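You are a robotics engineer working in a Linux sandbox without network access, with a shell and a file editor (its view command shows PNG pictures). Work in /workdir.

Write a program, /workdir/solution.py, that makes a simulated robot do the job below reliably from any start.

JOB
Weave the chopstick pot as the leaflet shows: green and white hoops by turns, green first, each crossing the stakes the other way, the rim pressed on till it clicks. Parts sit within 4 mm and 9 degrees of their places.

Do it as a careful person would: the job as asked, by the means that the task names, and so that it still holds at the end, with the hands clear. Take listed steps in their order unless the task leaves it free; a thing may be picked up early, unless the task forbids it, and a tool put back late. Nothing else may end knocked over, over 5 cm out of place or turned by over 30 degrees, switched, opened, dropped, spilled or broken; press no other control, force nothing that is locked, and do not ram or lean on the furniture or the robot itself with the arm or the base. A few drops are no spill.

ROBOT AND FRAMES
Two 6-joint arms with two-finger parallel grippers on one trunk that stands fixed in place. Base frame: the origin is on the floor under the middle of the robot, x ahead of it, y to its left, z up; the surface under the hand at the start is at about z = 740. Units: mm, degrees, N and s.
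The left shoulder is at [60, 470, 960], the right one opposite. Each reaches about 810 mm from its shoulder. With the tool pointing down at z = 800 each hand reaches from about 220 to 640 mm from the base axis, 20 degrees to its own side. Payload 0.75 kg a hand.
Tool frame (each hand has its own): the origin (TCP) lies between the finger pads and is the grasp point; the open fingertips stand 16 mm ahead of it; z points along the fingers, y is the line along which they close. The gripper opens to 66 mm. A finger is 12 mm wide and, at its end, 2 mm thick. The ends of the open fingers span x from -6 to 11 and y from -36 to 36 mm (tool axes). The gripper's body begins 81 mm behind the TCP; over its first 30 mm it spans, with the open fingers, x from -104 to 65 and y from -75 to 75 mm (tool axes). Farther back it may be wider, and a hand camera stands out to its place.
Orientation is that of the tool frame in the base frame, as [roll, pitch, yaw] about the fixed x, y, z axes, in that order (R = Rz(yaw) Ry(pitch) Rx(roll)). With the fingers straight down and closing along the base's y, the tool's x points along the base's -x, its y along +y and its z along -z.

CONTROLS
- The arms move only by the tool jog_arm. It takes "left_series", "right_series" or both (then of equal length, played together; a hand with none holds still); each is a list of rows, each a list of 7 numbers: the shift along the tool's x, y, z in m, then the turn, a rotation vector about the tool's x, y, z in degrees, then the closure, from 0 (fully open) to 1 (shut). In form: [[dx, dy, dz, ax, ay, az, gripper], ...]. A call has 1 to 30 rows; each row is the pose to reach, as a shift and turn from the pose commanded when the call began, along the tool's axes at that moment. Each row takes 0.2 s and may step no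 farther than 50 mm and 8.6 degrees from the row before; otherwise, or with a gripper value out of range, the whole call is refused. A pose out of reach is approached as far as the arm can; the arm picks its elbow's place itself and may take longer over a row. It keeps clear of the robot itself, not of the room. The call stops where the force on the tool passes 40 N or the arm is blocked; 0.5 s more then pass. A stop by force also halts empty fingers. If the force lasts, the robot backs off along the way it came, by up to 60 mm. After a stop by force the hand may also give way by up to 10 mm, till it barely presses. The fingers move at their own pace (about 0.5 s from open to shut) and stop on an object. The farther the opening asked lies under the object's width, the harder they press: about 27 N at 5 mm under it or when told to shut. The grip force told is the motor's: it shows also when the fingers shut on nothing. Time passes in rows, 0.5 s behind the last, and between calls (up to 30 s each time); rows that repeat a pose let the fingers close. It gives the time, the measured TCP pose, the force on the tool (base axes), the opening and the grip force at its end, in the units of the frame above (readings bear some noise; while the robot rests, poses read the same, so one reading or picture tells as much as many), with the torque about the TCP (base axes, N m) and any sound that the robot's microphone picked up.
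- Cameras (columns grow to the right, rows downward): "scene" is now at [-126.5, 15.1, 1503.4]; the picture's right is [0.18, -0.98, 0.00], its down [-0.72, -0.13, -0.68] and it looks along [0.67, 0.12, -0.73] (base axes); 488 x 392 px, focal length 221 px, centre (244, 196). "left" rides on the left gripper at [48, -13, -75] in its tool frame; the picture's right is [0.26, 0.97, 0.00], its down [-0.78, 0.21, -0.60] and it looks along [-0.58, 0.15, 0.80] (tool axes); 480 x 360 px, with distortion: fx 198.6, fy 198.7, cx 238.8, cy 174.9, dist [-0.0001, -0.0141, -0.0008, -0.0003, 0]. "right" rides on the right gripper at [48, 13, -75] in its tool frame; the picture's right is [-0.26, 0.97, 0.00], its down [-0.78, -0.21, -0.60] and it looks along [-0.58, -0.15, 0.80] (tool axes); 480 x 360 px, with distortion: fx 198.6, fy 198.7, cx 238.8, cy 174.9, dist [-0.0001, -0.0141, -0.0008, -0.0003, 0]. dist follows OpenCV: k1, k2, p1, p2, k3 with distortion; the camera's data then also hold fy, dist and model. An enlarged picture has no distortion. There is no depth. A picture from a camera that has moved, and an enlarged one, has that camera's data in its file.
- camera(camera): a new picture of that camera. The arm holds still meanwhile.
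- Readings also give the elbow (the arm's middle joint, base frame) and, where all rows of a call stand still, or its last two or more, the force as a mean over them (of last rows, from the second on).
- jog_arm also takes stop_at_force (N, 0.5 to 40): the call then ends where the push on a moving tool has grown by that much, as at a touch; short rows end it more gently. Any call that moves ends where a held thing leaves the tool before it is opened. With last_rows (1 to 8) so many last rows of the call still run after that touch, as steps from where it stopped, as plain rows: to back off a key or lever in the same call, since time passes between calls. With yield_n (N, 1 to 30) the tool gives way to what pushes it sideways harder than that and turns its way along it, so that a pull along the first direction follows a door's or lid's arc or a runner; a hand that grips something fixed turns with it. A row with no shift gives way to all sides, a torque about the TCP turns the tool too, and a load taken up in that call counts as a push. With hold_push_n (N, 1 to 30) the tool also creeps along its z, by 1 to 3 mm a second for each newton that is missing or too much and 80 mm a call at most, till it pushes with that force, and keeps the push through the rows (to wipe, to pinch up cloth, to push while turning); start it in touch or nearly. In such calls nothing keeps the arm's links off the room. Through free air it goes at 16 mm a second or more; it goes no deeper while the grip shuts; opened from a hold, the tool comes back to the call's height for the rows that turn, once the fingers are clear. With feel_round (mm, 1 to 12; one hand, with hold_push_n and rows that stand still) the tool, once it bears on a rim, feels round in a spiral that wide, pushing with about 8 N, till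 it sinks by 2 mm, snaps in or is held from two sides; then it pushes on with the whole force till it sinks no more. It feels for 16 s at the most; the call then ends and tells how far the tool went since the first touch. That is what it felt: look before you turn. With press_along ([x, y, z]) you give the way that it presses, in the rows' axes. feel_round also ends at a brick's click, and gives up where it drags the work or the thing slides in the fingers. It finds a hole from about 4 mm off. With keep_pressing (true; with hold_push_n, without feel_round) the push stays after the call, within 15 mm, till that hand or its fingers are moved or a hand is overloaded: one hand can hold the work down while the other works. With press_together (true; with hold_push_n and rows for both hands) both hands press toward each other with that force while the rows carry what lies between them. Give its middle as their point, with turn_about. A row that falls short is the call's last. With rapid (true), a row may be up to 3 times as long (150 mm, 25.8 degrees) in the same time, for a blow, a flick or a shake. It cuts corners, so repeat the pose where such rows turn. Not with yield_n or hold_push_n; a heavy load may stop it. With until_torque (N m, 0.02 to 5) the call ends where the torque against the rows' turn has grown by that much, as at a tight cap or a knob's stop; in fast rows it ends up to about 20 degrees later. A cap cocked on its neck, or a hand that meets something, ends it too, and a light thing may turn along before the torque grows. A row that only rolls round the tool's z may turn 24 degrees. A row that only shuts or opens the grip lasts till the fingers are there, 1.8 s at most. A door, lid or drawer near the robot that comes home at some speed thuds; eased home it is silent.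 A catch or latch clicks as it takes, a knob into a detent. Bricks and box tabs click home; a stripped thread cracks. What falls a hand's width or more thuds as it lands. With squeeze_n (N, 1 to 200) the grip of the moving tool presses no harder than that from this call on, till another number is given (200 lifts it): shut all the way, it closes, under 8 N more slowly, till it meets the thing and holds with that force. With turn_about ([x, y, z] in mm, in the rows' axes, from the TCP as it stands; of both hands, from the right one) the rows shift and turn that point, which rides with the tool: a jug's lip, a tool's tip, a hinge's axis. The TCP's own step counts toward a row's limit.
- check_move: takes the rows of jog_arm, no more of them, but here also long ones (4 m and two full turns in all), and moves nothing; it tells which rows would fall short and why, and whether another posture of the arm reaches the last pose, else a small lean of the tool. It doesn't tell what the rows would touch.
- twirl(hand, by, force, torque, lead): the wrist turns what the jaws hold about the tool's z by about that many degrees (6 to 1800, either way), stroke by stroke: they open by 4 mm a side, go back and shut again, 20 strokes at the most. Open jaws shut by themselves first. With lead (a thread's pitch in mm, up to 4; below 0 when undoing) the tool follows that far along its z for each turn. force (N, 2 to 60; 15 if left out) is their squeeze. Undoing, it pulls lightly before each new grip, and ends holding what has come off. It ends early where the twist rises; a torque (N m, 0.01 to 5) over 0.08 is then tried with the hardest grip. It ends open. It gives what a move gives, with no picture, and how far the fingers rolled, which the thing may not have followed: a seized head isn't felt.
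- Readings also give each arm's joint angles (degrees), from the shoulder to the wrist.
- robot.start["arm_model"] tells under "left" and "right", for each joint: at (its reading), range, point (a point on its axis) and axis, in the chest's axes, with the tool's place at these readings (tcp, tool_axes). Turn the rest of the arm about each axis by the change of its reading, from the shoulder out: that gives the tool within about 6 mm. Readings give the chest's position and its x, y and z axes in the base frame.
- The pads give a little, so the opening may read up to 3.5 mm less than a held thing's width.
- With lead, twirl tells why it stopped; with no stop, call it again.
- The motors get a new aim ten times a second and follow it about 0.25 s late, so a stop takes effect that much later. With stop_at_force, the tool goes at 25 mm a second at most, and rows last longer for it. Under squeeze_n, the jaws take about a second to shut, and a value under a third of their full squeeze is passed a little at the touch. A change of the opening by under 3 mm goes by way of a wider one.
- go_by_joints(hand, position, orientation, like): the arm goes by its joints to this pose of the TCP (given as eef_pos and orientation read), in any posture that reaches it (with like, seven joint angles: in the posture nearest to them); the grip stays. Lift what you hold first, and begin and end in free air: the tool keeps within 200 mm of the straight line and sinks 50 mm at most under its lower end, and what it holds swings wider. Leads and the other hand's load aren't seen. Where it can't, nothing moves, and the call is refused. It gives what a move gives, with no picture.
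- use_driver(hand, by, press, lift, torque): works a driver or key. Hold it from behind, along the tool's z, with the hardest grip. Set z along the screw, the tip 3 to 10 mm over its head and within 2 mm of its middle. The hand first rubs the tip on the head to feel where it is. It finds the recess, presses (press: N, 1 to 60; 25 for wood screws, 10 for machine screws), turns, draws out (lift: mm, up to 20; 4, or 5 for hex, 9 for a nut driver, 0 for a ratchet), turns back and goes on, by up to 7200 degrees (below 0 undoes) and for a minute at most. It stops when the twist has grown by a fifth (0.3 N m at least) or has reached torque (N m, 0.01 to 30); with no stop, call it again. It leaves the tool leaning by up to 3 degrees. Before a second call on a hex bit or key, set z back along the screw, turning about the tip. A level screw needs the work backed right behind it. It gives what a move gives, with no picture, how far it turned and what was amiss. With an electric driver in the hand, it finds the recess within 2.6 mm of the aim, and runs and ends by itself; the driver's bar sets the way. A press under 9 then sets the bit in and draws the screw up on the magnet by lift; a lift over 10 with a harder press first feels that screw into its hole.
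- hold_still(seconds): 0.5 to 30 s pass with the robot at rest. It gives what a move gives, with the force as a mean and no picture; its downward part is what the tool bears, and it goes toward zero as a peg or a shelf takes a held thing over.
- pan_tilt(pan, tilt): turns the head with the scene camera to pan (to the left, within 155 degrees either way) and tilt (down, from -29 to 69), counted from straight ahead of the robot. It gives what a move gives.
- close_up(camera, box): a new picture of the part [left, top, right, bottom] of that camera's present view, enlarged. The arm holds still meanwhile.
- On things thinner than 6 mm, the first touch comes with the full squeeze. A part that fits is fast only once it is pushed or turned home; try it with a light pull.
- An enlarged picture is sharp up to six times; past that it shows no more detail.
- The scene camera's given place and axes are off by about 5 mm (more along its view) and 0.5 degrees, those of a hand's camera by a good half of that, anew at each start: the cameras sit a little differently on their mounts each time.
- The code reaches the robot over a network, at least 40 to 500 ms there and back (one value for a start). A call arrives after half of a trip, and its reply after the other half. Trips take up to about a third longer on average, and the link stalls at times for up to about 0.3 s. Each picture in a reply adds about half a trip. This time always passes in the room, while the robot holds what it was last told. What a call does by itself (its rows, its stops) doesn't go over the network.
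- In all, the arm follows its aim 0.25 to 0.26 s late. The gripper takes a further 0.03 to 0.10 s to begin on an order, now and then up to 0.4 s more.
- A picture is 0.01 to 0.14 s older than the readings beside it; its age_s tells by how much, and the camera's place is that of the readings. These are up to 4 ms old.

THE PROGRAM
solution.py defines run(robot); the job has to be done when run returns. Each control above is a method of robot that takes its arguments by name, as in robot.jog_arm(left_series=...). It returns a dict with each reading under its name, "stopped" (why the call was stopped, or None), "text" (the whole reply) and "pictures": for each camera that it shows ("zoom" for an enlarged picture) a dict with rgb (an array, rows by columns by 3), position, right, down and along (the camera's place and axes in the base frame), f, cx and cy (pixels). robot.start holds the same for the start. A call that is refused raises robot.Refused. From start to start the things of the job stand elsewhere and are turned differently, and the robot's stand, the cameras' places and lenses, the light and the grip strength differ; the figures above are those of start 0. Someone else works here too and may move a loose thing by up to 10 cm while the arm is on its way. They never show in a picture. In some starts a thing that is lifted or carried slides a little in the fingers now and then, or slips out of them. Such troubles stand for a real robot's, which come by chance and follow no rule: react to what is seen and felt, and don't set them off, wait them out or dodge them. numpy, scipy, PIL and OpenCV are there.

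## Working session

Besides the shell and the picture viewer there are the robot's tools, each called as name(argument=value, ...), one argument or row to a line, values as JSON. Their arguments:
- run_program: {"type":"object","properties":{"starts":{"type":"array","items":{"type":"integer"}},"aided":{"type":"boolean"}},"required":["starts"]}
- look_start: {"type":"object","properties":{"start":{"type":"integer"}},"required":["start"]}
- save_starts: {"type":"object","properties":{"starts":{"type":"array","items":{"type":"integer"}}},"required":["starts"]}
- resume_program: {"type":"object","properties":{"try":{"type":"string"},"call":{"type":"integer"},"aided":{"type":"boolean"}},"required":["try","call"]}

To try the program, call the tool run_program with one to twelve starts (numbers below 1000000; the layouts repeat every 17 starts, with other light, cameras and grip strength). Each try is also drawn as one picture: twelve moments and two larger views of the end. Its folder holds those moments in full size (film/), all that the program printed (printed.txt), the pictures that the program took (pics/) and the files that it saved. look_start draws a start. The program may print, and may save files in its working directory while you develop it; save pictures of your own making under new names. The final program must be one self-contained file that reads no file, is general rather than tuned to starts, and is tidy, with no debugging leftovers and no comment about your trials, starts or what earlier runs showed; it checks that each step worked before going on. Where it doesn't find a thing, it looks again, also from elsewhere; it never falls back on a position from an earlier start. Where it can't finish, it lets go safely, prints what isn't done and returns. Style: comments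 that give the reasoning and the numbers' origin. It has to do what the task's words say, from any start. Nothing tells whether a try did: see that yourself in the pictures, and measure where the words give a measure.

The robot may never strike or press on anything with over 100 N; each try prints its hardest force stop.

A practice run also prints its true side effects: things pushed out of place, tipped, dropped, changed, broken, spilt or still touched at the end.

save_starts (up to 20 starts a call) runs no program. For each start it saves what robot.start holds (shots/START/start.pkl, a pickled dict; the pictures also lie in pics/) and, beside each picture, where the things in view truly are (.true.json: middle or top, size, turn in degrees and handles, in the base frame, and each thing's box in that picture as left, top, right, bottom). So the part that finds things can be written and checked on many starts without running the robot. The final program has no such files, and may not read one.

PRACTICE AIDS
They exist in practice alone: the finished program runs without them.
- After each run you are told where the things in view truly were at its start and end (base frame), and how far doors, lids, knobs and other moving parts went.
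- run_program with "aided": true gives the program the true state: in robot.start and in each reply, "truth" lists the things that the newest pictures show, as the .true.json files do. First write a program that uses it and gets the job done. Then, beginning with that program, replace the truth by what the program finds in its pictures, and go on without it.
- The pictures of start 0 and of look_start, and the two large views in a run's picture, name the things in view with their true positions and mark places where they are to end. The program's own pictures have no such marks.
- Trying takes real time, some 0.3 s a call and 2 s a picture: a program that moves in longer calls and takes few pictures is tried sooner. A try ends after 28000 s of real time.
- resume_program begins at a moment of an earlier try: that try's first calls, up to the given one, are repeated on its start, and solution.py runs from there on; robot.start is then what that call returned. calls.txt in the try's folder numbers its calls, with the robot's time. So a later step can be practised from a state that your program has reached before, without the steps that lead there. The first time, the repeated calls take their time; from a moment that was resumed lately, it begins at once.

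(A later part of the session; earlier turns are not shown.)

```bash
cd /workdir && cat src/c_arm.py
```

```text
# ---------------------------------------------------------------- arms

# Links, from robot.start["arm_model"]: shoulder to elbow, elbow to wrist, wrist to TCP.
UPPER, FORE, HAND = 305.9, 300., 199.8
# The middle of the fingertips. This and the finger's shape are from the hand cameras' pictures.
TIP = np.array([3., 0, 16])
# A finger: corners (x, y from its pad outward, z) of the wedge and of the knuckle behind it.
FINGER = [np.array([[x, y, z] for xs, ys, z in part for x in xs for y in ys], float) for part in (
    [((-3, 9), (-.5, 4), 17), ((-25, 19), (-.5, 25), -34)],
    [((-40, 19), (0, 25), -34), ((-45, 28), (5, 27), -43), ((-45, 28), (5, 30), -62)])]
# The edges of its outline: the back, the end and the lower side.
FINGER_EDGES = np.vstack([line([7.9, 3.3, 16], [13.7, 15.1, -12], 14), line([-1.65, .35, 16], [7.9, .35, 16], 12),
                          line([-11.6, 3, -12], [-1.65, .35, 16], 14)])
# The gripper's body with the camera, from the task's figures.
BODY = np.array([[x, y, -56] for x in (-104, 80) for y in (-75, 75)], float)
# Height of the TCP on its way: the fingertips and a held ring clear the stakes by 30 mm.
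CRUISE = 955
# x and z of the front edge of the robot's own deck, from check_move.
DECK = 160, 890


def clearance(T, opening, points):
    """How far the hand at pose T stays off these points, and off the robot's own deck."""
    x, y, z = app(inv(T), points).T
    behind, ahead, aside = (np.interp(z, [-56, -35, -34, 17], sizes) for sizes in (
        [104, 45, 25, 3], [80, 28, 19, 9], [75, opening / 2 + 30, opening / 2 + 25, opening / 2 + 4]))
    body = app(T, BODY)
    return min(np.max([-behind - x, x - ahead, abs(y) - aside, z - 17], 0).min(),
               np.maximum(body[:, 0] - DECK[0], body[:, 2] - DECK[1]).min())


class Arm:
    """One arm with its camera, made to go where it is told to within a millimetre.

    Joints are counted as waist, shoulder, elbow, roll, wrist and spin. Two things stand
    between a command and the tool. Friction leaves each joint behind its aim by an amount
    that depends on the way it last moved (lag); the aims are led by that much. And the
    readings are off by some degrees (errors); pictures of level things show by how much.
    """

    def __init__(self, robot, name):
        self.robot, self.name = robot, name
        self.side = 1 if name == 'left' else -1
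        self.shoulder = np.array([60, 470 * self.side, 960.])
        self.read(robot.start)
        self.aim, self.closure = self.forward(self.q), 0.
        first = View(robot.start['pictures'][name])
        self.lens = first.f, first.centre
        self.mount = self.told_mount = inv(self.aim) @ first.pose
        # Reading minus aim after moving up (first row) and down; refined with every move.
        self.lag = np.array([[-.15, -.65, -.35, -.15, -.15, -.3], [.15, 1.6, .5, .15, .15, .3]])
        # The six joints' errors, and x, y and yaw of the thing in view; the task tells of 2 to 6 degrees.
        self.errors, self.doubt = np.zeros(9), np.diag([1.5, 1.5, 1.5, 3, 3, 3, 0, 0, 0]) ** 2
        self.keep_errors()
        # What the fingers hold, and its pose in the tool's frame.
        self.held = self.hold = None

    # ---- kinematics

    def forward(self, q):
        upper = rot([0, 0, q[0]]) @ rot([0, q[1], 0])
        fore = upper @ rot([0, q[2], 0])
        tool = fore @ rot([0, 0, q[3]]) @ rot([0, q[4], 0]) @ rot([0, 0, q[5]])
        return pose(self.shoulder + UPPER * upper[:, 2] + FORE * fore[:, 2] + HAND * tool[:, 2], tool)

    def wrist(self, T):
        return T[:3, 3] - HAND * T[:3, 2] - self.shoulder

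    def backward(self, T):
        """Joints for a pose; one out of reach gives the stretched arm."""
        w = self.wrist(T)
        d = np.clip(norm(w), 50, UPPER + FORE - .01)
        shoulder = np.degrees(np.arctan2(norm(w[:2]), w[2])
                              - np.arccos((UPPER ** 2 + d * d - FORE ** 2) / (2 * UPPER * d)))
        elbow = np.degrees(np.arccos((d * d - UPPER ** 2 - FORE ** 2) / (2 * UPPER * FORE)))
        rest = (rot([0, 0, heading(w)]) @ rot([0, shoulder + elbow, 0])).T @ T[:3, :3]
        return np.r_[heading(w), shoulder, elbow, Rotation.from_matrix(rest).as_euler('ZYZ', degrees=True)]

    def joints(self, T):
        return self.backward(T) - self.errors[:6]

    @property
    def tool(self):
        return self.forward(self.q + self.errors[:6])

    def reaches(self, T, spare=10):
        """Whether a pose is within reach, with a bend left in the elbow and room in the joints."""
        q, w = self.joints(T), self.wrist(T)
        return (norm(w[:2]) > 150 and norm(w) < UPPER + FORE - spare
                and q[1] < 86 and abs(q[3]) < 80 and 12 < q[4] < 120 and abs(q[5]) < 160)

    def within(self, T):
        """The pose, drawn toward the shoulder as far as it takes to be in reach."""
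        w = self.wrist(T)
        over = norm(w[:2]) - np.sqrt((UPPER + FORE - 10) ** 2 - w[2] ** 2)
        return pose(max(over, 0) * way(heading(-w))) @ T

    def distance(self, T):
        return norm(T[:2, 3] - self.shoulder[:2])

    def bearing(self, T):
        """Direction from a place toward the shoulder: the tool's yaw with no spin."""
        return heading(self.shoulder[:2] - T[:2, 3])

    # ---- seeing

    def camera(self, q, errors):
        return self.forward(q + errors[:6]) @ self.mount

    def vantage(self, T, distance, turn=0, lean=5):
        """The steepest pose from which the camera sees a place in front of the fingers."""
        sight = self.mount[:3, 3] + distance * unit(np.array([-.22, 0, 1]))
        turned = [down(self.bearing(T), a) @ rot([0, 0, turn]) for a in range(lean, -50, -5)]
        poses = [pose(T[:3, 3] - R @ sight, R) for R in turned]
        return next((X for X in poses if self.reaches(X, 15) and X[2, 3] > CRUISE - 20),
                    self.within(poses[len(poses) // 2]))

    def look(self, points, fingers=False):
        """The closest enlargement that shows these points; the fingers are left out of it."""
        f, centre = self.lens
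        c = app(inv(self.camera(self.q, self.errors)), np.reshape(points, (-1, 3)))
        size = np.array([480, 360])
        uv = np.clip(centre + f * c[:, :2] / np.maximum(c[:, 2:], 1), 0, size)
        half = size * np.clip((np.ptp(uv, axis=0) / size).max(), 1 / 6, .99) / 2
        middle = np.clip((uv.min(0) + uv.max(0)) / 2, half, size - half)
        reply = self.robot.close_up(camera=self.name, box=np.r_[middle - half, middle + half].tolist())
        view = View(reply['pictures']['zoom'])
        view.q = self.q = self.backward(view.pose @ inv(self.told_mount))
        view.pose, view.tool = self.camera(self.q, self.errors), self.tool
        return view if fingers else view.behind(app(view.tool, (part + [0, self.opening / 2, 0]) * [1, side, 1])
                                                for side in (-1, 1) for part in FINGER)

    def find_mount(self):
        """The camera sits some millimetres off its told place; the fingers show by how much."""
        one = FINGER_EDGES + [0, self.opening / 2, 0, 0, 0, 0]
        marks = np.vstack([one, one * [1, -1, 1, -1, 1, -1]])
        view = self.look(app(self.tool, marks[:, :3] * [1.5, 1.2, 1]), fingers=True)
        model = [(view, lambda T, view: marks, np.array([0, 1., 0]))]
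        rough = scan(model, [view.tool @ pose([0, 0, z]) for z in range(-8, 9, 2)], nudges((9, .8), (9, .8)), .6)
        seen = fit(model, rough, (4, 4, 4, .05, .05, .1))
        rec('mount', view, T=seen.pose, m=marks); log('mount', self.name, six(inv(view.tool) @ seen.pose), seen.share)  #D
        if seen.share > .7:
            self.mount = inv(seen.pose) @ view.tool @ self.mount
        return seen.share > .7

    def calibrate(self, view, seen, height, again=False):
        """Refines the errors (Kalman filter) from a level thing of known height.

        The errors change a little with posture, so each new thing starts from the base ones;
        again tells that it is the thing last seen, and hasn't moved. Returns its new pose.
        """
        relative = inv(view.pose) @ seen.pose
        if not again:
            self.errors = self.base[0].copy()
            T = self.camera(view.q, self.errors) @ relative
            self.errors[6:] = *T[:2, 3], heading(T[:3, 0])
            self.doubt = self.base[1] + np.diag([.2] * 6 + [300, 300, 100]) ** 2

        def gaps(x):
            return six(inv(level(x[6:], height, x[8])) @ self.camera(view.q, x) @ relative)

        # What constant errors leave unexplained between near postures: .5 mm and .25 degrees.
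        x, noise = self.errors, seen.doubt + np.diag([.5, .5, .5, .25, .25, .25]) ** 2
        for _ in range(2):
            gap, slopes = slope_of(gaps, x)
            gain = self.doubt @ slopes.T @ np.linalg.inv(slopes @ self.doubt @ slopes.T + noise)
            x = self.errors - gain @ (gap + slopes @ (self.errors - x))
        self.errors, self.doubt = x, self.doubt - gain @ slopes @ self.doubt
        return self.camera(view.q, x) @ relative

    def keep_errors(self):
        self.base = self.errors, np.pad(self.doubt[:6, :6], (0, 3))

    # ---- moving

    def read(self, reply):
        R = Rotation.from_euler('xyz', reply[self.name + '_orientation'], degrees=True).as_matrix()
        self.q = self.backward(pose(reply[self.name + '_eef_pos'], R))
        self.force = np.array(reply[self.name + '_contact_force'])
        self.opening = reply[self.name + '_gripper_width']
        self.reply = reply

    def send(self, aims):
        """Plays joint aims as rows of jog_arm. Returns whether it ran to the end."""
        poses, last = [], self.backward(self.aim)
        for q in aims:
            step = six(inv(self.forward(last)) @ self.forward(q))
            count = int(max(norm(step[:3]) / 46, norm(step[3:]) / 8)) + 1
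            poses += [self.forward(last + (q - last) * (i + 1) / count) for i in range(count)]
            last = q
        for i in range(0, len(poses), 30):
            rows = [[*(six(inv(self.aim) @ T) * ([.001] * 3 + [1] * 3)).tolist(), self.closure]
                    for T in poses[i:i + 30]]
            self.read(self.robot.jog_arm(**{self.name + '_series': rows}))
            self.aim = poses[i:i + 30][-1]
            note(self)  #D
            if self.reply['stopped']:
                self.aim = self.forward(self.q - self.lag.mean(0))
                return False
        return True

    def follow(self, path, free=True):
        """Goes through joint readings, leading each joint by its lag.

        In free air it learns the lag, and a stop is a trouble.
        """
        path = np.array([self.q, *path])
        sense = np.sign(np.diff(path, axis=0)) * (np.ptp(path, axis=0) > .03)
        lead = sense * (self.lag[1] - self.lag[0]) / 2 - self.lag.mean(0)
        done = self.send([path[0] + lead[0], *(path[1:] + lead), path[-1] + lead[-1]])
        if free:
            if not done:
                raise Trouble(f'the {self.name} arm was stopped: {self.reply["stopped"]}')
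            miss = np.clip(self.q - path[-1], -1, 1)
            self.lag += miss * np.where(sense[-1] > 0, [[.4], [.2]], [[.2], [.4]]) * abs(sense[-1])

    def between(self, A, B, step):
        """Joint readings along the straight way from A to B, easing in and out."""
        first, last = self.joints(A), self.joints(B)
        count = int(1.3 * max(norm(B[:3, 3] - A[:3, 3]) / step, norm(last - first) / 7)) + 1
        path = []
        for t in np.arange(1, count + 1) / count:
            t = .5 * t + .25 - .25 * np.cos(np.pi * t)
            z = unit(A[:3, 2] * (1 - t) + B[:3, 2] * t)
            x = unit(np.cross([0, 1, 0], z))
            wrist = self.shoulder + self.wrist(A) * (1 - t) + self.wrist(B) * t
            q = self.joints(pose(wrist + HAND * z, np.c_[x, np.cross(z, x), z]))
            path.append(np.r_[q[:5], first[5] * (1 - t) + last[5] * t])
        return path

    def move(self, *poses, step=35, free=True):
        poses = [self.tool, *poses]
        self.follow([q for A, B in zip(poses, poses[1:]) for q in self.between(A, B, step)], free)

    def lane(self, T, height=CRUISE):
        """The way from a pose up to a height."""
        rise = height - T[2, 3]
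        return [self.within(raised(T, rise * t)) for t in (.4, 1) if rise > 5]

    def travel(self, T, height=CRUISE):
        """Up, across and down, so that nothing on the table is in the way."""
        self.move(*self.lane(self.tool, height), *self.lane(T, height)[::-1], T)

    def park(self):
        self.travel(pose([330, 470 * self.side, 1020], down(180)))

    def trim(self, T, point=TIP, near=1.5, high=1.5, tries=6):
        """Brings a point (tool frame) to where pose T has it: within near across, high in height.

        Every joint that moves adds its own scatter, so the last millimetres are left to the
        waist and the wrist, and to the shoulder and the spin only if they must. Returns whether
        it was there to begin with.
        """
        def miss(q):
            now = self.forward(q + self.errors[:6])
            return np.r_[app(now, point) - app(T, point), rotvec(now[:3, :3] @ T[:3, :3].T)]

        for count in range(tries):
            gap, slopes = slope_of(miss, self.q)
            log('      trim', gap)  #D
            if norm(gap[:2]) < near and abs(gap[2]) < high and norm(gap[3:5]) < 1.1 and abs(gap[5]) < .8:
                return count == 0
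            if norm(gap[3:5]) > 1 or norm(gap[:3]) > 6:
                self.move(T, step=15)
                continue
            rows, joints = [0, 1], [0, 4]
            for row, joint, wrong in ((2, 1, abs(gap[2]) > high), (5, 5, abs(gap[5]) > .6)):
                rows, joints = rows + [row] * int(wrong), joints + [joint] * int(wrong)
            change = np.zeros(6)
            change[joints] = -np.linalg.solve(slopes[np.ix_(rows, joints)], gap[rows])
            change[abs(change) * norm(slopes[:3].T) < near / 2 * (np.arange(6) < 5)] = 0
            self.follow([self.q + change])
        return False

    def swing(self, point, depth):
        """Shift of a point (base frame) as the shoulder alone lowers it by depth, and the angle."""
        arm = point - self.shoulder
        reach = norm(arm[:2])
        return depth * np.r_[arm[:2] * arm[2] / reach ** 2, -1], np.degrees(depth / reach)

    def sink(self, point, depth):
        """Lowers a point (tool frame) by the shoulder alone, which strays least from its way."""
        angle = self.swing(app(self.tool, point), depth)[1]
        steps = np.linspace(0, angle, int(depth / 3) + 2)[1:]
        self.follow([self.q + [0, a, 0, 0, 0, 0] for a in steps], free=False)

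    def load(self, force, q):
        """How far the joints' aims must lead for the fingertips to press down with a force.

        Shoulder and elbow give by 1 degree for 5.6 N m. A lower aim for the tool would push sideways too.
        """
        lever = slope_of(lambda q: app(self.forward(q), TIP), q)[1][2] * 180 / np.pi / 1000
        return -force * lever / 5.6 * [0, 1, 1, 0, 0, 0]

    def press(self, force):
        self.follow([self.q + self.load(force, self.q) * t for t in (.3, .6, 1, 1.001, 1.002)], free=False)

    def set_jaws(self, opening):
        """The opening that the jaws take during the next move."""
        self.closure = float(np.clip(1 - opening / 66, 0, 1))

    def grip(self, opening):
        self.set_jaws(opening)
        self.send([self.q - self.lag.mean(0)] * 4)
```

```bash
cd /workdir && cat src/d_parts.py
```

```text
# ---------------------------------------------------------------- the parts
# Sizes were measured in close pictures of the parts. A pose is that of the middle of the top.

TABLE = 740


def rays(*radii):
    return np.stack([circle(r, 0, 20)[:, :2] for r in radii], 1)


def grip_at(hold, depth, turn, lean):
    """The tool's pose with its fingertips depth below a hold, closing along the hold's y."""
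    return hold @ pose([0, 0, -depth], down(turn, lean)) @ pose(-TIP)


class Stake:
    """Thin along x, blunt at its lower end, and pointed over its top 8 mm."""
    name, length = 'stake', 151
    end = np.array([0., 0, -length])
    shape = Shape([box(1.25, 5.5, -length), box(1.25, 5.5, -8), box(.4, 2, 0)], spacing=1)
    # Bamboo is yellower than the foot and the table, whatever the shade.
    tone = np.array([-1, 2.2, -1])
    # (grip, opening): by its faces, or else by its edges, which lets the hand lean along the rack.
    # Deeper or wider, the fingers would push the stakes next to it.
    grips = ([(grip_at(spin(90), 20, turn, lean), 10) for turn in (0, 180) for lean in (0, -9, 9, -18, 18)]
             + [(grip_at(np.eye(4), 20, turn, lean), 18) for turn in (0, 180) for lean in (-16, -20, -24)])

    @classmethod
    def part(cls, low, high):
        def marks_of(T, view):
            marks = cls.shape.outline(T, view)
            return marks[(marks[:, 2] >= low) & (marks[:, 2] <= high)]
        return marks_of

    def measure_top(self, view, T):
        model = [(view, self.part(-40, 0), self.tone)]
        T = scan(model, [T], nudges((8, .7), (8, .7)), .6)
        return fit(model, T, (3, 3, .7, 1, 1.5, 3), (6, 4, 3, 2, 2))

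    def measure_held(self, arm):
        """The pads fix it in all but its swing about the closing axis, so only that is sought far."""
        T = arm.tool @ arm.hold
        views = [arm.look(app(T, [*box(20, 20, -self.length), [0, 0, -35]])), arm.look(app(T, self.end + [0, 0, 8]))]
        T = views[0].tool @ arm.hold
        model = [(view, self.part(-self.length, -25), self.tone) for view in views]
        swing = abs(arm.hold[1, :2]) > .7
        T = scan(model, [T], nudges(None, None, None, *[(8, .25) if free else (1.5, .15) for free in swing]), .4)
        seen = fit(model, T, (*np.where(swing, .7, 1.2), .5, *np.where(swing, 3, .7), 1), (6, 4, 3, 2, 2))
        rec('held', views[0], T=seen.pose, kind='Stake', share=seen.share); rec('end', views[1], T=seen.pose, kind='Stake')  #D
        return seen._replace(pose=inv(views[0].tool) @ seen.pose)

    def pieces(self):
        return [self.shape.corners]


class Thing:
    """Something on the table.

    top: the height of its top. period: the turn after which it looks the same. tone and rise:
    how, and by how much, it stands out from the red-brown table. For spokes, slack and
    headings, see View.search.
    """
    slack, headings, turns, least_share = 3, (0,), (0,), .6

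    def __init__(self):
        # Its pose, and the errors with which each arm last saw it.
        self.pose, self.errors = None, {}

    @property
    def hue(self):
        return self.tone

    def model(self, view, T=None):
        """What to fit; given a rough pose, without what is hidden there."""
        return [(view, self.shape.outline, self.tone)]

    def measure(self, view, T):
        """Its sighting, from a pose that is right to within 7 mm across and 8 % in range."""
        starts = [pose((T[:3, 3] - view.place) * far) @ T @ spin(turn)
                  for far in (0, -.04, .04, -.08, .08) for turn in (0, -4, 4)]
        T = scan(self.model(view), starts, nudges((7, 1.4), (7, 1.4)), 1)
        # The search for edges begins 2.5 mm to each side.
        first = max(6, round(2.5 * view.f / norm(T[:3, 3] - view.place)))
        return fit(self.model(view, T), T, (10, 10, 10, 4, 4, 5), (first, first, 6, 5, 4, 3, 2, 2, 1.5))

    def find(self, view, near, half):
        """Sightings of such things within half of a place, the nearest first."""
        found = []
        for _, T in view.search(self, near[:3, 3], half)[:5]:
            T = scan(self.model(view), [T @ spin(turn) for turn in self.turns], nudges((6, 2), (6, 2)), 1.5)
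            found.append(self.measure(view, T))
        return sorted(filter(self.sure, found), key=lambda seen: apart(seen.pose, near))

    def sure(self, seen):
        """True outlines are found to two thirds or more, those of look-alikes to a half at most."""
        return seen.share > self.least_share and abs(seen.pose[2, 3] - self.top) < 25 and tilt(seen.pose) < 12

    def level(self, T):
        """The nearest pose in which it lies on the table."""
        return level(T[:2, 3], self.top, heading(T[:3, 0]))

    def solid(self):
        """Points on it for the hand to keep clear of."""
        return app(self.pose, circle(self.radius, 0, 24))

    def room(self, points):
        """Distance from its edge, as seen from above."""
        return norm(points - self.pose[:2, 3]) - self.radius

    def around(self, margin):
        return app(self.pose, circle(self.radius + margin, 0, 12))


class Ring(Thing):
    """A hoop or the rim. It is gripped by the upper half of its wall, with a hold's x along that."""

    def grips(self, holds, lean):
        return [grip_at(hold, 7, turn, lean) for hold in holds for turn in (0, 180)]

    @property
    def opening(self):
        return self.wall + 15

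    def pieces(self):
        corners = self.shape.corners.reshape(self.shape.rings, -1, 3)
        return [corners[:, [i - 1, i]].reshape(-1, 3) for i in range(corners.shape[1])]

    def measure_held(self, arm):
        view = arm.look(app(arm.tool @ arm.hold, np.vstack([circle(52, z, 12) for z in (5, -20)])))
        # It may have swung about the fingertips, mostly about the closing axis.
        tips = view.tool @ pose(TIP)
        starts = [bump(tips, [0, 0, 0, 0, swing, turn]) @ pose(-TIP) @ arm.hold
                  for swing in (0, -6, 6, -12, 12) for turn in (0, -4, 4, -8, 8)]
        T = scan(self.model(view), starts, nudges((3, 1), (3, 1), (4, 2)), .7)
        seen = fit(self.model(view), T, (4, 4, 4, 6, 6, 6), (8, 6, 4, 3, 2, 2, 1.5))
        rec('held', view, T=seen.pose, kind=type(self).__name__, share=seen.share)  #D
        return seen._replace(pose=inv(view.tool) @ seen.pose)


class Hoop(Ring):
    """Its x points at a flat that runs outside a stake."""
    radius, period, wall, height = 43, 90, 1.4, 14.3
    top = TABLE + height
    shape = Shape([hoop_ring(.69, -height), hoop_ring(.69, 0), hoop_ring(-.69, 0), hoop_ring(-.69, -height)], True)
    spokes, slack, turns = rays(39, 57, 21), 6, range(0, 90, 5)
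    # The slants lie between stakes; the flats don't, and serve only to move it on the table.
    holds = [spin(90 * k) @ level((35.6, 13.8 * s), 0, 138 * s) for k in range(4) for s in (-1, 1)]
    other_holds = [spin(90 * k) @ level((41.5, 0), 0, 90) for k in range(4)]


class Green(Hoop):
    name, tone, rise = 'green hoop', np.array([-1, .6, 0]), .5


class White(Hoop):
    name, tone, rise = 'white hoop', np.array([-.6, 0, 1.]), .55
    # The tone is blind to shadows, but takes green for white.
    hue = np.array([0, 0, 1.])


class Rim(Ring):
    """It has a funnelled groove underneath, which takes the stakes at any turn."""
    name, tone, rise = 'rim', np.array([0, 1., -1]), 1
    radius, period, wall, height = 44.25, 1, 12.5, 14
    top = TABLE + height
    shape = Shape([circle(r, z) for r, z in ((44.25, -14), (44.25, -2), (42.25, 0),
                                              (33.75, 0), (31.75, -2), (31.75, -14))], True, 9)
    spokes = rays(38, 58, 19)
    holds, other_holds = [spin(a) @ level((38, 0), 0, 90) for a in range(0, 360, 20)], []


class Holder(Thing):
    """A block with eight slots for stakes, some of them filled."""

    def __init__(self, filled=()):
        super().__init__()
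        self.filled = set(filled)

    def seat(self, k):
        """The pose of a stake in slot k."""
        return self.slots[k] @ pose([0, 0, Stake.length - self.depth])

    def outline(self, T, view):
        return np.vstack([self.edge] + [moved(self.slots[k], self.mouth) for k in range(8) if k not in self.filled])

    def cover(self):
        """Solids that stand on it and hide a part of it."""
        return [np.vstack([app(self.slots[k], box(1.25, 5.5, 0)), app(self.seat(k), box(1.25 + self.sway, 5.5, 0))])
                for k in self.filled]

    def model(self, view, T=None):
        return [(view if T is None else view.behind(app(T, c) for c in self.cover()), self.outline, self.tone)]

    def solid(self):
        columns = [app(self.seat(k), box(1.25 + self.sway, 5.5, z))
                   for k in self.filled for z in np.linspace(self.depth - Stake.length, 0, 12)]
        return app(self.pose, np.vstack([self.edge[:, :3]] + columns))


class Rack(Holder):
    """Its slots are wide, so the tops of its stakes sway by 3 mm along the row."""
    name, tone, rise = 'rack', np.array([0, 1, -.5]), .17
    # The leaflet's edge is as bright and straight, but not as yellow.
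    hue = np.array([0, 1, -.85])
    top, period, depth, sway = TABLE + 30, 180, 24, 3.5
    slots = [pose([28 * k - 98, 0, 0]) for k in range(8)]
    # As many marks on an end as on a side: only the ends tell where it is along its length.
    corners = box(115, 22.1, 0)
    edge = np.vstack([line(a, b, 50) for a, b in zip(np.roll(corners, 1, 0), corners)])
    mouth = loop(box(1.85, 6.4, 0)[::-1], 3)
    spokes = np.array([[[x, 12 * s], [x, 38 * s]] for x in range(-105, 106, 30) for s in (-1, 1)]
                      + [[[108 * s, y], [132 * s, y]] for s in (-1, 1) for y in (-12, -4, 4, 12)])
    slack, headings, least_share = 4, range(0, 180, 5), .78

    def room(self, points):
        return off_line(points, *app(self.pose, [[-100, 0, 0], [100, 0, 0]])[:, :2]) - 25

    def around(self, margin):
        return app(self.pose, box(115 + margin, 22 + margin, 0))


class Pot(Holder):
    """The foot, and what has been built on it."""
    name, tone, rise = 'foot', np.array([.5, .5, 0]), .45
    top, radius, period, depth, sway = TABLE + 26, 50, 45, 22, .5
    tips = Stake.length - depth
    slots = [spin(45 * k) @ pose([38, 0, 0]) for k in range(8)]
    # The bevel round its top, and each slot's mouth and throat.
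    edge = np.vstack([loop(circle(50, -2, 96), 9), loop(circle(48, 0, 96), 9)])
    mouth = np.vstack([loop(box(2.37, 6.75, 0)[::-1], 2), loop(box(1.37, 5.75, -1.2)[::-1], 2)])
    spokes, turns = np.vstack([rays(44, 66), rays(20, 66)]), range(0, 45, 3)

    def __init__(self):
        super().__init__()
        self.rings = []

    def place(self, n):
        """Where hoop n ends; each is turned by one stake against the one below."""
        return level((0, 0), Hoop.height * (n + 1), 45 * n)

    def cover(self):
        hoops = [app(self.place(n), Hoop.shape.corners) for n in range(len(self.rings))]
        return super().cover() + ([np.vstack(hoops)] if hoops else [])

    def tops(self, T, view):
        return np.vstack([moved(self.seat(k), Stake.part(-13, 0)(T @ self.seat(k), view)) for k in self.filled])

    def model(self, view, T=None):
        """Once all stakes stand, it is their tops that matter."""
        return super().model(view, T) + [(view, self.tops, Stake.tone)] * (len(self.filled) == 8)

    def around(self, margin):
        heights = (0, self.tips) if len(self.filled) == 8 else (0,)
        return app(self.pose, np.vstack([circle(self.radius + margin - z / 12, z, 12) for z in heights]))
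```

```bash
cd /workdir && cat src/e_job.py
```

```text
# ---------------------------------------------------------------- the job

# The leaflet's order, after the stakes.
WEAVE = [Green, White] * 4 + [Rim]
# Middles of the pictures that cover the table within the arms' reach, each 230 mm to all sides.
SPOTS = {'left': [(480, 150), (280, 230), (430, 520), (260, 560), (600, 480), (600, 180), (430, 0),
                  (200, 200), (330, 60), (430, 340), (200, 400), (430, 700)],
         'right': [(430, -200), (260, -180), (600, -170), (430, -400), (260, -20), (260, -350), (600, -350)]}
# With a stake hanging straight, the left arm works well up to this far from its shoulder.
NEAR_ENOUGH = 525


class Lost(Trouble):
    """A thing isn't where it was: the table has to be looked over again."""


def cheapest(options, what):
    """The rest of the option (cost, ...) that costs least."""
    best = min(options, key=lambda option: option[0], default=(np.inf,))
    if best[0] == np.inf:
        raise Lost(f'no way to {what}')
    return best[1:]


class Job:
    """What is known of the table and the pot, and the steps that lead on from there.

    The left arm builds the pot. The right one brings it what lies out of its reach.
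    """

    def __init__(self, robot):
        self.arms = self.left, self.right = Arm(robot, 'left'), Arm(robot, 'right')
        self.busy = None
        self.pot, self.rack, self.rings = Pot(), Rack(range(8)), []
        self.ready = self.surveyed = self.clicked = False
        # Places that are surely on the table, and the way that the foot is to be dragged.
        self.places = self.corridor = None

    @property
    def things(self):
        return [thing for thing in (self.pot, self.rack, *self.rings) if thing.pose is not None]

    def step(self):
        holding = [arm for arm in self.arms if arm.held]
        if not self.ready:
            self.get_ready()
        elif not self.surveyed:
            self.survey()
        elif holding:
            arm, = holding
            if isinstance(arm.held, Stake):
                self.plant()
            elif arm.purpose == 'weave':
                self.weave()
            else:
                self.lay_down(arm)
        elif not self.pot.filled and self.left.distance(self.pot.pose) > NEAR_ENOUGH:
            self.fetch_foot()
        elif len(self.pot.filled) < 8:
            self.take_stake()
        elif len(self.pot.rings) < len(WEAVE):
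            self.take_next_ring()
        else:
            self.press_rim()

    # ---- looking

    def use(self, arm, thing=None):
        """Clears the table for one arm, which takes up the errors with which it last saw a thing."""
        if self.busy not in (None, arm):
            self.busy.park()
        self.busy = arm
        arm.errors = (thing.errors if thing else {}).get(arm.name, arm.base[0])

    def look(self, arm, points):
        view = arm.look(points)
        return view.behind(app(view.tool @ arm.hold, piece) for piece in arm.held.pieces()) if arm.held else view

    def place(self, arm, thing, view, seen, again=False):
        """Takes a sighting as a thing's pose, in the one of its like turns that is nearest to the old."""
        if thing.pose is not None:
            turn = heading((inv(seen.pose) @ thing.pose)[:3, 0])
            seen = seen._replace(pose=seen.pose @ spin(turn - wrap(turn, thing.period)))
        old = thing.pose  #D
        thing.pose = arm.calibrate(view, seen, thing.top, again)
        thing.errors[arm.name] = arm.errors
        log('    see', arm.name, thing.name, six(thing.pose), 'moved', old is not None and six(inv(old) @ seen.pose), round(seen.share, 2), arm.errors[:6])  #D

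    def see(self, arm, thing, again=False):
        """Measures a thing from where the hand is."""
        view = self.look(arm, thing.around(10))
        seen = thing.measure(view, thing.pose)
        rec('see', view, T=seen.pose, T0=thing.pose, thing=copy.deepcopy(thing), share=seen.share)  #D
        if not thing.sure(seen):
            view = self.look(arm, thing.around(55))
            seen = next(iter(thing.find(view, thing.pose, 40)), None)
            rec('refind', view, T=seen and seen.pose, T0=thing.pose, thing=copy.deepcopy(thing))  #D
            if seen is None:
                raise Lost(f'the {thing.name} is not where it was')
        self.place(arm, thing, view, seen, again)
        return view

    def see_held(self, arm):
        seen = arm.held.measure_held(arm)
        log('    held', arm.held.name, six(inv(arm.hold) @ seen.pose), round(seen.share, 2), arm.opening)  #D
        if seen.share < .5:
            raise Trouble(f'the {arm.held.name} is not seen in the fingers')
        arm.hold = seen.pose

    def overlook(self, arm, xy):
        spot = level(xy, TABLE + 15)
        self.use(arm)
        arm.travel(arm.vantage(spot, 420))
        view = self.look(arm, app(spot, circle(230, 0, 12)))
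        rec('over', view, spot=spot, arm=arm.name)  #D
        return view, spot

    def get_ready(self):
        for arm in self.arms:
            arm.move(raised(arm.tool, max(0, 1020 - arm.tool[2, 3])))
        self.busy = self.left
        self.study(self.right, White())
        self.study(self.left, self.pot)
        self.ready = True

    def study(self, arm, thing):
        """Finds the arm's errors by seeing one thing with the hand turned three ways."""
        mounted = False
        for xy in SPOTS[arm.name]:
            view, spot = self.overlook(arm, xy)
            if not mounted:
                mounted = arm.find_mount()
                view.pose = arm.camera(view.q, arm.errors)
            rims = Rim().find(view, spot, 230)
            found = [seen for seen in thing.find(view, spot, 230) if all(apart(seen.pose, rim.pose) > 50 for rim in rims)]
            if found and mounted:
                break
        else:
            raise Trouble(f'found no {thing.name}')
        thing.pose = thing.level(min(found, key=lambda seen: abs(arm.distance(seen.pose) - 430)).pose)
        for count, (turn, distance) in enumerate(((0, 300), (80, 260), (-80, 260), (0, 240))):
            # Aslant, because seen along its axis a ring looks the same whichever way it is tilted.
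            arm.travel(arm.vantage(thing.pose, distance, turn, lean=-15))
            self.see(arm, thing, again=count > 0)
        arm.keep_errors()
        log('studied', arm.name, arm.errors, np.sqrt(np.diag(arm.doubt)))  #D

    def missing(self, found):
        """The kinds of which fewer have been found than the pot still needs."""
        have = [type(thing) for thing in found + self.pot.rings + [arm.held for arm in self.arms]]
        return [kind for kind in (Pot, Rack, Rim, Green, White) if have.count(kind) < max(1, WEAVE.count(kind))]

    def survey(self):
        """Looks the table over, till everything is found."""
        found, spots = [], [(arm, xy) for arm in self.arms for xy in SPOTS[arm.name]]
        while spots and self.missing(found):
            # The white hoops and the rim mostly lie to the right, the rest to the left.
            side = self.left if {Pot, Rack, Green} & set(self.missing(found)) else self.right
            arm, xy = spots.pop(next((i for i, (arm, _) in enumerate(spots) if arm is side), 0))
            view, spot = self.overlook(arm, xy)
            for kind in self.missing(found):
                if arm is self.right and issubclass(kind, Holder):
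                    continue
                for seen in {Pot: self.pot, Rack: self.rack}.get(kind, kind()).find(view, spot, 230):
                    # The rim comes first, as its edges can pass for a white hoop's.
                    if kind in self.missing(found) and all(other.room(seen.pose[:2, 3]) > 10 for other in found):
                        thing = {Pot: self.pot, Rack: self.rack}.get(kind, kind())
                        self.place(arm, thing, view, seen)
                        thing.pose = thing.level(thing.pose)
                        found.append(thing)
        self.rings = [thing for thing in found if isinstance(thing, Ring)]
        if self.missing(found):
            raise Lost(f'found no {self.missing(found)[0].name}')
        if self.places is None:
            self.chart()
        self.surveyed = True

    def chart(self):
        """Whatever lies between the parts is table."""
        hull = cv2.convexHull(np.float32([thing.pose[:2, 3] for thing in self.things]))
        grid = itertools.product(range(150, 800, 15), range(-500, 800, 15))
        self.places = np.array([xy for xy in grid if cv2.pointPolygonTest(hull, xy, False) > 0], float)

    # ---- planning

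    def solids(self, but=None):
        return np.vstack([thing.solid() for thing in self.things if thing is not but])

    def strain(self, arm, T, opening, solids, least=8, lift=35):
        """How awkward a pose is: leaning, turned, stretched or near to things. Infinite if it can't be had."""
        if not (arm.reaches(T) and arm.reaches(raised(T, lift))):
            return np.inf
        room, q = clearance(T, opening, solids), arm.joints(T)
        if room < least:
            return np.inf
        return 180 - tilt(T) + abs(q[5]) / 15 + max(0, 45 - q[2]) / 3 + max(0, 3 * least - room) * 16 / least

    def best_grip(self, arm, ring, holds, lean):
        solids = self.solids(but=ring)
        return min(((self.strain(arm, ring.pose @ G, ring.opening, solids), G) for G in ring.grips(holds, lean)),
                   key=lambda option: option[0])

    def best_place(self, arm, ring, G):
        """(cost, pose) of a free place for a ring with grip G, where the left arm gets at it well."""
        others, solids = [thing for thing in self.things if thing is not ring], self.solids(but=ring)
        room = np.min([thing.room(self.places) for thing in others], 0) - ring.radius
        # The hand needs 140 mm from the middle of the pot to come down beside its stakes.
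        off_pot = off_line(self.places, *(self.corridor or [self.pot.pose[:2, 3]] * 2))
        far = norm(self.places - self.left.shoulder[:2])
        costs = (np.maximum(0, abs(far - 430) - 110) / 2 + np.maximum(0, 35 - room)
                 + np.maximum(0, 170 - off_pot) / 2 + norm(self.places - arm.shoulder[:2]) / 100)
        costs[(room < 15) | (off_pot < 135) | (norm(self.places - arm.shoulder[:2]) > 720)] = np.inf
        best = np.inf, None
        for i in np.argsort(costs):
            if costs[i] + 180 - tilt(G) >= best[0]:
                break
            T = level(self.places[i], ring.top)
            T = T @ spin(arm.bearing(T) - heading(G[:3, 0]))
            for turn in (0, -35, 35, -70, 70):
                cost = costs[i] + self.strain(arm, T @ spin(turn) @ G, ring.opening, solids)
                best = min(best, (cost, T @ spin(turn)), key=lambda option: option[0])
        return best

    def ferry(self, ring):
        """Takes a ring up to lay it down elsewhere; the more the hand leans, the farther it gets."""
        options = []
        for arm, lean in itertools.product(self.arms, (0, -10, -20, -30, 15)):
            cost, G = self.best_grip(arm, ring, ring.holds + ring.other_holds, lean)
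            if cost < np.inf:
                options.append((cost + self.best_place(arm, ring, G)[0], arm, G))
        self.take_ring(*cheapest(options, f'move a {ring.name}'), ring, 'ferry')

    # ---- the foot

    def plan_drag(self):
        """The goal for the foot, the hand's pose on it and the rings that are in the way."""
        arm, start, solids = self.left, self.pot.pose[:2, 3], self.rack.solid()
        options = []
        for goal in self.places[abs(norm(self.places - arm.shoulder[:2]) - 460) < 45]:
            path = np.linspace(start, goal, 8)
            room = self.rack.room(path) - Pot.radius
            if room.min() > min(12, room[0] - 1) and room[-1] > 25:
                rooms = [ring.room(path) - Pot.radius for ring in self.rings]
                blockers = [ring for ring, room in zip(self.rings, rooms) if room.min() < min(10, room[0] - 1) or room[-1] < 30]
                tight = sum(max(0, 50 - room[-1]) for room in rooms if room[-1] >= 30)
                options.append((150 * len(blockers) + norm(goal - start) + 2 * tight, goal, blockers))
        for _, goal, blockers in sorted(options, key=lambda option: option[0]):
            # Pressing ahead of the middle, so that the foot trails and doesn't slew.
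            shift = np.r_[goal - start, 0]
            touch = level(start + 12 * unit(goal - start), Pot.top, arm.bearing(self.pot.pose))
            hands = [grip_at(touch, 0, turn, lean) for turn in range(-90, 91, 15) for lean in range(0, -36, -5)]
            costs = [max(self.strain(arm, pose(shift * t) @ T, 30, solids) for t in (0, .3, .6, 1)) for T in hands]
            if min(costs) < np.inf:
                return goal, hands[np.argmin(costs)], blockers
        raise Lost('no way to bring the foot within reach')

    def fetch_foot(self):
        """The foot is too wide to grip, so the fingertips press on its top and draw it nearer."""
        arm, pot = self.left, self.pot
        goal, T, blockers = self.plan_drag()
        log('drag', pot.pose[:2, 3], goal, 'lean', 180 - tilt(T), [ring.name for ring in blockers])  #D
        self.corridor = pot.pose[:2, 3], goal
        if blockers:
            return self.ferry(blockers[0])
        G = inv(pot.pose) @ T
        self.use(arm, pot)
        arm.set_jaws(30)
        arm.travel(raised(T, 35))
        self.see(arm, pot)
        T = pot.pose @ G
        arm.move(raised(T, 8), step=12)
        arm.trim(raised(T, 8), near=3)
        arm.move(T, step=4, free=False)
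        arm.press(10)
        shift = np.r_[goal - pot.pose[:2, 3], 0]
        start = arm.tool
        log('  touch', six(inv(T) @ start), arm.force)  #D
        steps = np.linspace(0, 1, int(norm(shift) / 8) + 2)[1:]
        path = [arm.joints(pose(shift * t) @ start) for t in steps]
        arm.follow([q + arm.load(10, q) for q in path], free=False)
        log('  dragged', six(inv(pose(shift) @ T) @ arm.tool), arm.force)  #D
        pot.pose = pose([*(arm.tool - start)[:2, 3], 0]) @ pot.pose
        arm.move(raised(arm.tool, 35), step=12, free=False)
        self.corridor = None
        arm.set_jaws(66)
        arm.travel(arm.vantage(pot.pose, 260))
        pot.errors, pot.pose = {}, level(pot.pose[:2, 3], pot.top)
        view = self.look(arm, pot.around(70))
        found = pot.find(view, pot.pose, 60)
        if not found:
            raise Lost('the foot is not where it was drawn to')
        self.place(arm, pot, view, found[0])

    # ---- the stakes

    def best_slot(self, hold, opening):
        """(cost, slot, turn) for a stake so held. Far slots come first, so no stake stands in the way in."""
        arm, pot, solids = self.left, self.pot, self.solids()
        options = []
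        for k, turn in itertools.product(set(range(8)) - pot.filled, (0, 180)):
            T = pot.pose @ pot.seat(k) @ spin(turn) @ inv(hold)
            # A stake between the camera and the slot hides it.
            camera, mouth = (T @ self.left.mount)[:2, 3], (pot.pose @ pot.slots[k])[:2, 3]
            hidden = sum(off_line((pot.pose @ pot.slots[j])[:2, 3], mouth, camera) < 9 for j in pot.filled)
            cost = self.strain(arm, T, opening, solids, least=1.5, lift=45) + 15 * hidden
            options.append((cost - arm.distance(pot.pose @ pot.slots[k]), k, turn))
        return min(options)

    def see_top(self, arm, T):
        view = arm.look(app(T, np.vstack([box(14, 14, 5), box(14, 14, -35)])))
        seen = Stake().measure_top(view, T)
        rec('top', view, T=seen.pose, kind='Stake', share=seen.share); log('    top', six(inv(T) @ seen.pose), round(seen.share, 2))  #D
        return seen

    def best_stake(self):
        """(slot in the rack, grip, opening). The nearest comes first, so no stake stands in the way out."""
        arm, rack, solids = self.left, self.rack, self.solids(but=self.rack)
        k = min(rack.filled, key=lambda k: arm.distance(rack.pose @ rack.seat(k)))
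        return cheapest([(self.strain(arm, rack.pose @ rack.seat(k) @ G, opening, solids) + opening
                          + self.best_slot(inv(G), opening)[0], k, G, opening)
                         for G, opening in Stake.grips], 'grip a stake')

    def take_stake(self):
        arm, rack = self.left, self.rack
        k, G, opening = self.best_stake()
        top = rack.pose @ rack.seat(k)
        log('take stake', k, 'lean', 180 - tilt(G), opening, arm.joints(top @ G))  #D
        self.use(arm, rack)
        arm.set_jaws(66)
        arm.travel(arm.within(raised(top @ G, 45)))
        self.see(arm, rack)
        top = rack.pose @ rack.seat(k)
        seen = self.see_top(arm, top)
        if seen.share < .5:
            raise Lost('a stake is not seen in the rack')
        top[:2, 3] = seen.pose[:2, 3]
        T = top @ G
        arm.set_jaws(opening)
        arm.move(raised(T, 25), step=15)
        arm.trim(raised(T, 25), near=1.2)
        arm.move(T, step=10)
        arm.trim(T, near=1.5, tries=2)
        hold = inv(arm.tool) @ top
        log('  at', six(G @ hold))  #D
        arm.grip(0)
        # The pads centre it and square it.
        arm.held, arm.hold, arm.release = Stake(), pose((hold - inv(G))[:3, 3] * [1, 0, 1]) @ inv(G), opening
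        rack.filled.remove(k)
        arm.move(raised(T, 35), step=10, free=False)
        self.see_held(arm)

    def plant(self):
        """Sets the held stake into a slot, which takes it from 1.1 mm off at most."""
        arm, pot = self.left, self.pot
        cost, k, turn = self.best_slot(arm.hold, arm.release)
        cheapest([(cost,)], 'reach a slot')
        log('plant', k, turn)  #D

        def goal(height):
            """The tool's pose with the stake's end that high over the slot's mouth."""
            return pot.pose @ pot.slots[k] @ level((0, 0), Stake.length + height, turn) @ inv(arm.hold)

        def end():
            return app(inv(pot.pose @ pot.slots[k]) @ arm.tool @ arm.hold, Stake.end)

        self.use(arm, pot)
        # Its end passes 15 mm over the other stakes.
        aloft = goal(pot.tips + 15)
        arm.travel(arm.within(aloft), aloft[2, 3])
        self.see(arm, pot)
        arm.move(*arm.lane(goal(20), aloft[2, 3])[::-1], goal(20))
        for attempt in range(4):
            for _ in range(5):
                self.see_held(arm)
                self.see(arm, pot)
                point = app(arm.hold, Stake.end)
                # It waits 3 mm up, on the arc that the shoulder will take it down.
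                T = pose(-arm.swing(app(goal(0), point), 3)[0]) @ goal(0)
                log('   end', end())  #D
                if arm.trim(T, point, near=.5, high=1):
                    break
            arm.sink(point, end()[2] + 6)
            log('   sunk', end(), arm.force)  #D
            if end()[2] < -3:
                break
            self.see(arm, pot); self.see_held(arm); log('   blocked', end())  #D
            arm.move(goal(8), step=8, free=False)
        else:
            raise Trouble('the stake does not find its slot')
        arm.move(goal(-pot.depth), step=5, free=False)
        for force in (6, 14):
            arm.press(force)
            log('   pressed', force, end(), arm.force)  #D
            if end()[2] < 1.5 - pot.depth:
                break
        self.let_go(arm)
        pot.filled.add(k)
        self.see(arm, pot)
        if self.see_top(arm, pot.pose @ pot.seat(k)).share < .5:
            log('   NOT SEEN')  #D

    def let_go(self, arm):
        arm.grip(arm.release)
        arm.held = None
        arm.move(arm.within(raised(arm.tool, 40)), step=12, free=False)

    # ---- the rings

    def take_next_ring(self):
        rings = [ring for ring in self.rings if type(ring) is WEAVE[len(self.pot.rings)]]
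        options = [(*self.best_grip(self.left, ring, ring.holds, lean), ring) for ring in rings for lean in (0, -8, -15, 8, 15)]
        cost, G, ring = min(options, key=lambda option: option[0])
        if cost < np.inf:
            self.take_ring(self.left, G, ring, 'weave')
        else:
            self.ferry(min(rings, key=lambda ring: self.left.distance(ring.pose)))

    def take_ring(self, arm, G, ring, purpose):
        log('take', ring.name, arm.name, purpose, 'lean', 180 - tilt(G), arm.joints(ring.pose @ G))  #D
        self.use(arm, ring)
        arm.set_jaws(ring.opening)
        arm.travel(arm.within(raised(ring.pose @ G, 70)))
        self.see(arm, ring)
        arm.move(raised(ring.pose @ G, 18), step=20)
        self.see(arm, ring)
        T = ring.pose @ G
        arm.trim(raised(T, 15), near=1.2, high=4)
        arm.move(T, step=8)
        arm.trim(T, tries=2)
        hold = inv(arm.tool) @ ring.pose
        log('  at', six(hold @ G))  #D
        arm.grip(0)
        arm.held, arm.hold = ring, pose((hold - inv(G))[:3, 3] * [1, 0, 1]) @ inv(G)
        arm.release, arm.purpose = ring.wall + 8, purpose
        self.rings.remove(ring)
        arm.move(arm.within(raised(T, 45)), step=15, free=False)
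        self.see_held(arm)

    def lay_down(self, arm):
        ring = arm.held
        place, = cheapest([self.best_place(arm, ring, inv(arm.hold))], f'lay the {ring.name} down')
        log('lay down', six(place))  #D
        T = place @ inv(arm.hold)
        self.use(arm)
        arm.travel(arm.within(raised(T, 80)))
        view = self.look(arm, app(place, circle(70, -ring.height, 12))); rec('spot', view, T=place)  #D
        arm.move(raised(T, 10), step=20)
        arm.move(T, step=5, free=False)
        log('  down', six(inv(T) @ arm.tool), arm.force)  #D
        ring.pose, ring.errors = level((arm.tool @ arm.hold)[:2, 3], ring.top, heading(place[:3, 0])), {}
        self.rings.append(ring)
        self.let_go(arm)
        self.see(arm, ring)

    def weave(self):
        """Threads the held ring over the tips of the stakes, which take it from 2.4 mm off at most."""
        arm, pot, ring = self.left, self.pot, self.left.held
        n, solids = len(pot.rings), self.solids(but=pot)

        def goal(gap, turn):
            return pot.pose @ level((0, 0), pot.tips + ring.height + gap, turn) @ inv(arm.hold)

        def offset():
            return six(inv(goal(0, turn) @ arm.hold) @ arm.tool @ arm.hold)

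        turn, = cheapest([(self.strain(arm, goal(0, turn), arm.release, solids, lift=25), turn)
                          for turn in range(45 * n, 45 * n + 360, max(ring.period, 30))], 'reach the pot')
        log('weave', n, ring.name, turn, arm.joints(goal(0, turn)))  #D
        self.use(arm, pot)
        arm.travel(goal(25, turn))
        for _ in range(6):
            self.see_held(arm)
            self.see(arm, pot)
            log('   offset', offset())  #D
            if arm.trim(goal(4, turn), app(arm.hold, [0, 0, -ring.height]), near=.7):
                break
        arm.move(goal(-11 if isinstance(ring, Hoop) else -5, turn), step=4, free=False)
        log('   down', offset(), arm.force)  #D
        self.see_held(arm)
        self.see(arm, pot)
        log('   seen', offset())  #D
        self.let_go(arm)
        pot.rings.append(ring)
        arm.set_jaws(66)  #D
        arm.travel(arm.vantage(pot.pose @ pose([0, 0, 70]), 240, lean=-20))  #D
        rec('woven', arm.look(pot.around(20)), thing=copy.deepcopy(pot))  #D

    def press_rim(self):
        arm, pot = self.left, self.pot
        self.use(arm, pot)
        arm.set_jaws(66)
        for force, side in itertools.product((12, 22, 32), (1, -1)):
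            top = level(app(pot.pose, [0, 0, pot.tips])[:2], pot.pose[2, 3] + pot.tips + 8, arm.bearing(pot.pose))
            T = grip_at(top @ pose([15 * side, 0, 0]), 0, 0, 0)
            arm.travel(raised(T, 10), 0)
            arm.trim(raised(T, 10))
            rec('rim', arm.look(app(top, circle(55, 0))), T=top)  #D
            arm.move(raised(T, -4), step=4, free=False)
            log('  touch', six(inv(T) @ arm.tool), arm.force)  #D
            arm.press(force)
            log('  press', force, side, six(inv(T) @ arm.tool), arm.force)  #D
            arm.move(raised(T, 12), step=6, free=False)
        arm.travel(arm.vantage(pot.pose @ pose([0, 0, 70]), 240, lean=-20))  #D
        rec('woven', arm.look(pot.around(20)), thing=copy.deepcopy(pot))  #D
        self.clicked = True


def run(robot):
    job = Job(robot)  #F
    job = make(robot)  #D
    troubles = 0
    while not job.clicked and troubles < 4:
        try:
            checkpoint(job)  #D
            job.step()
        except Trouble as trouble:
            log('TROUBLE', trouble)  #D
            print(trouble)
            troubles += 1
            job.surveyed = job.surveyed and not isinstance(trouble, Lost)
    for arm in job.arms:
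        arm.park()
```

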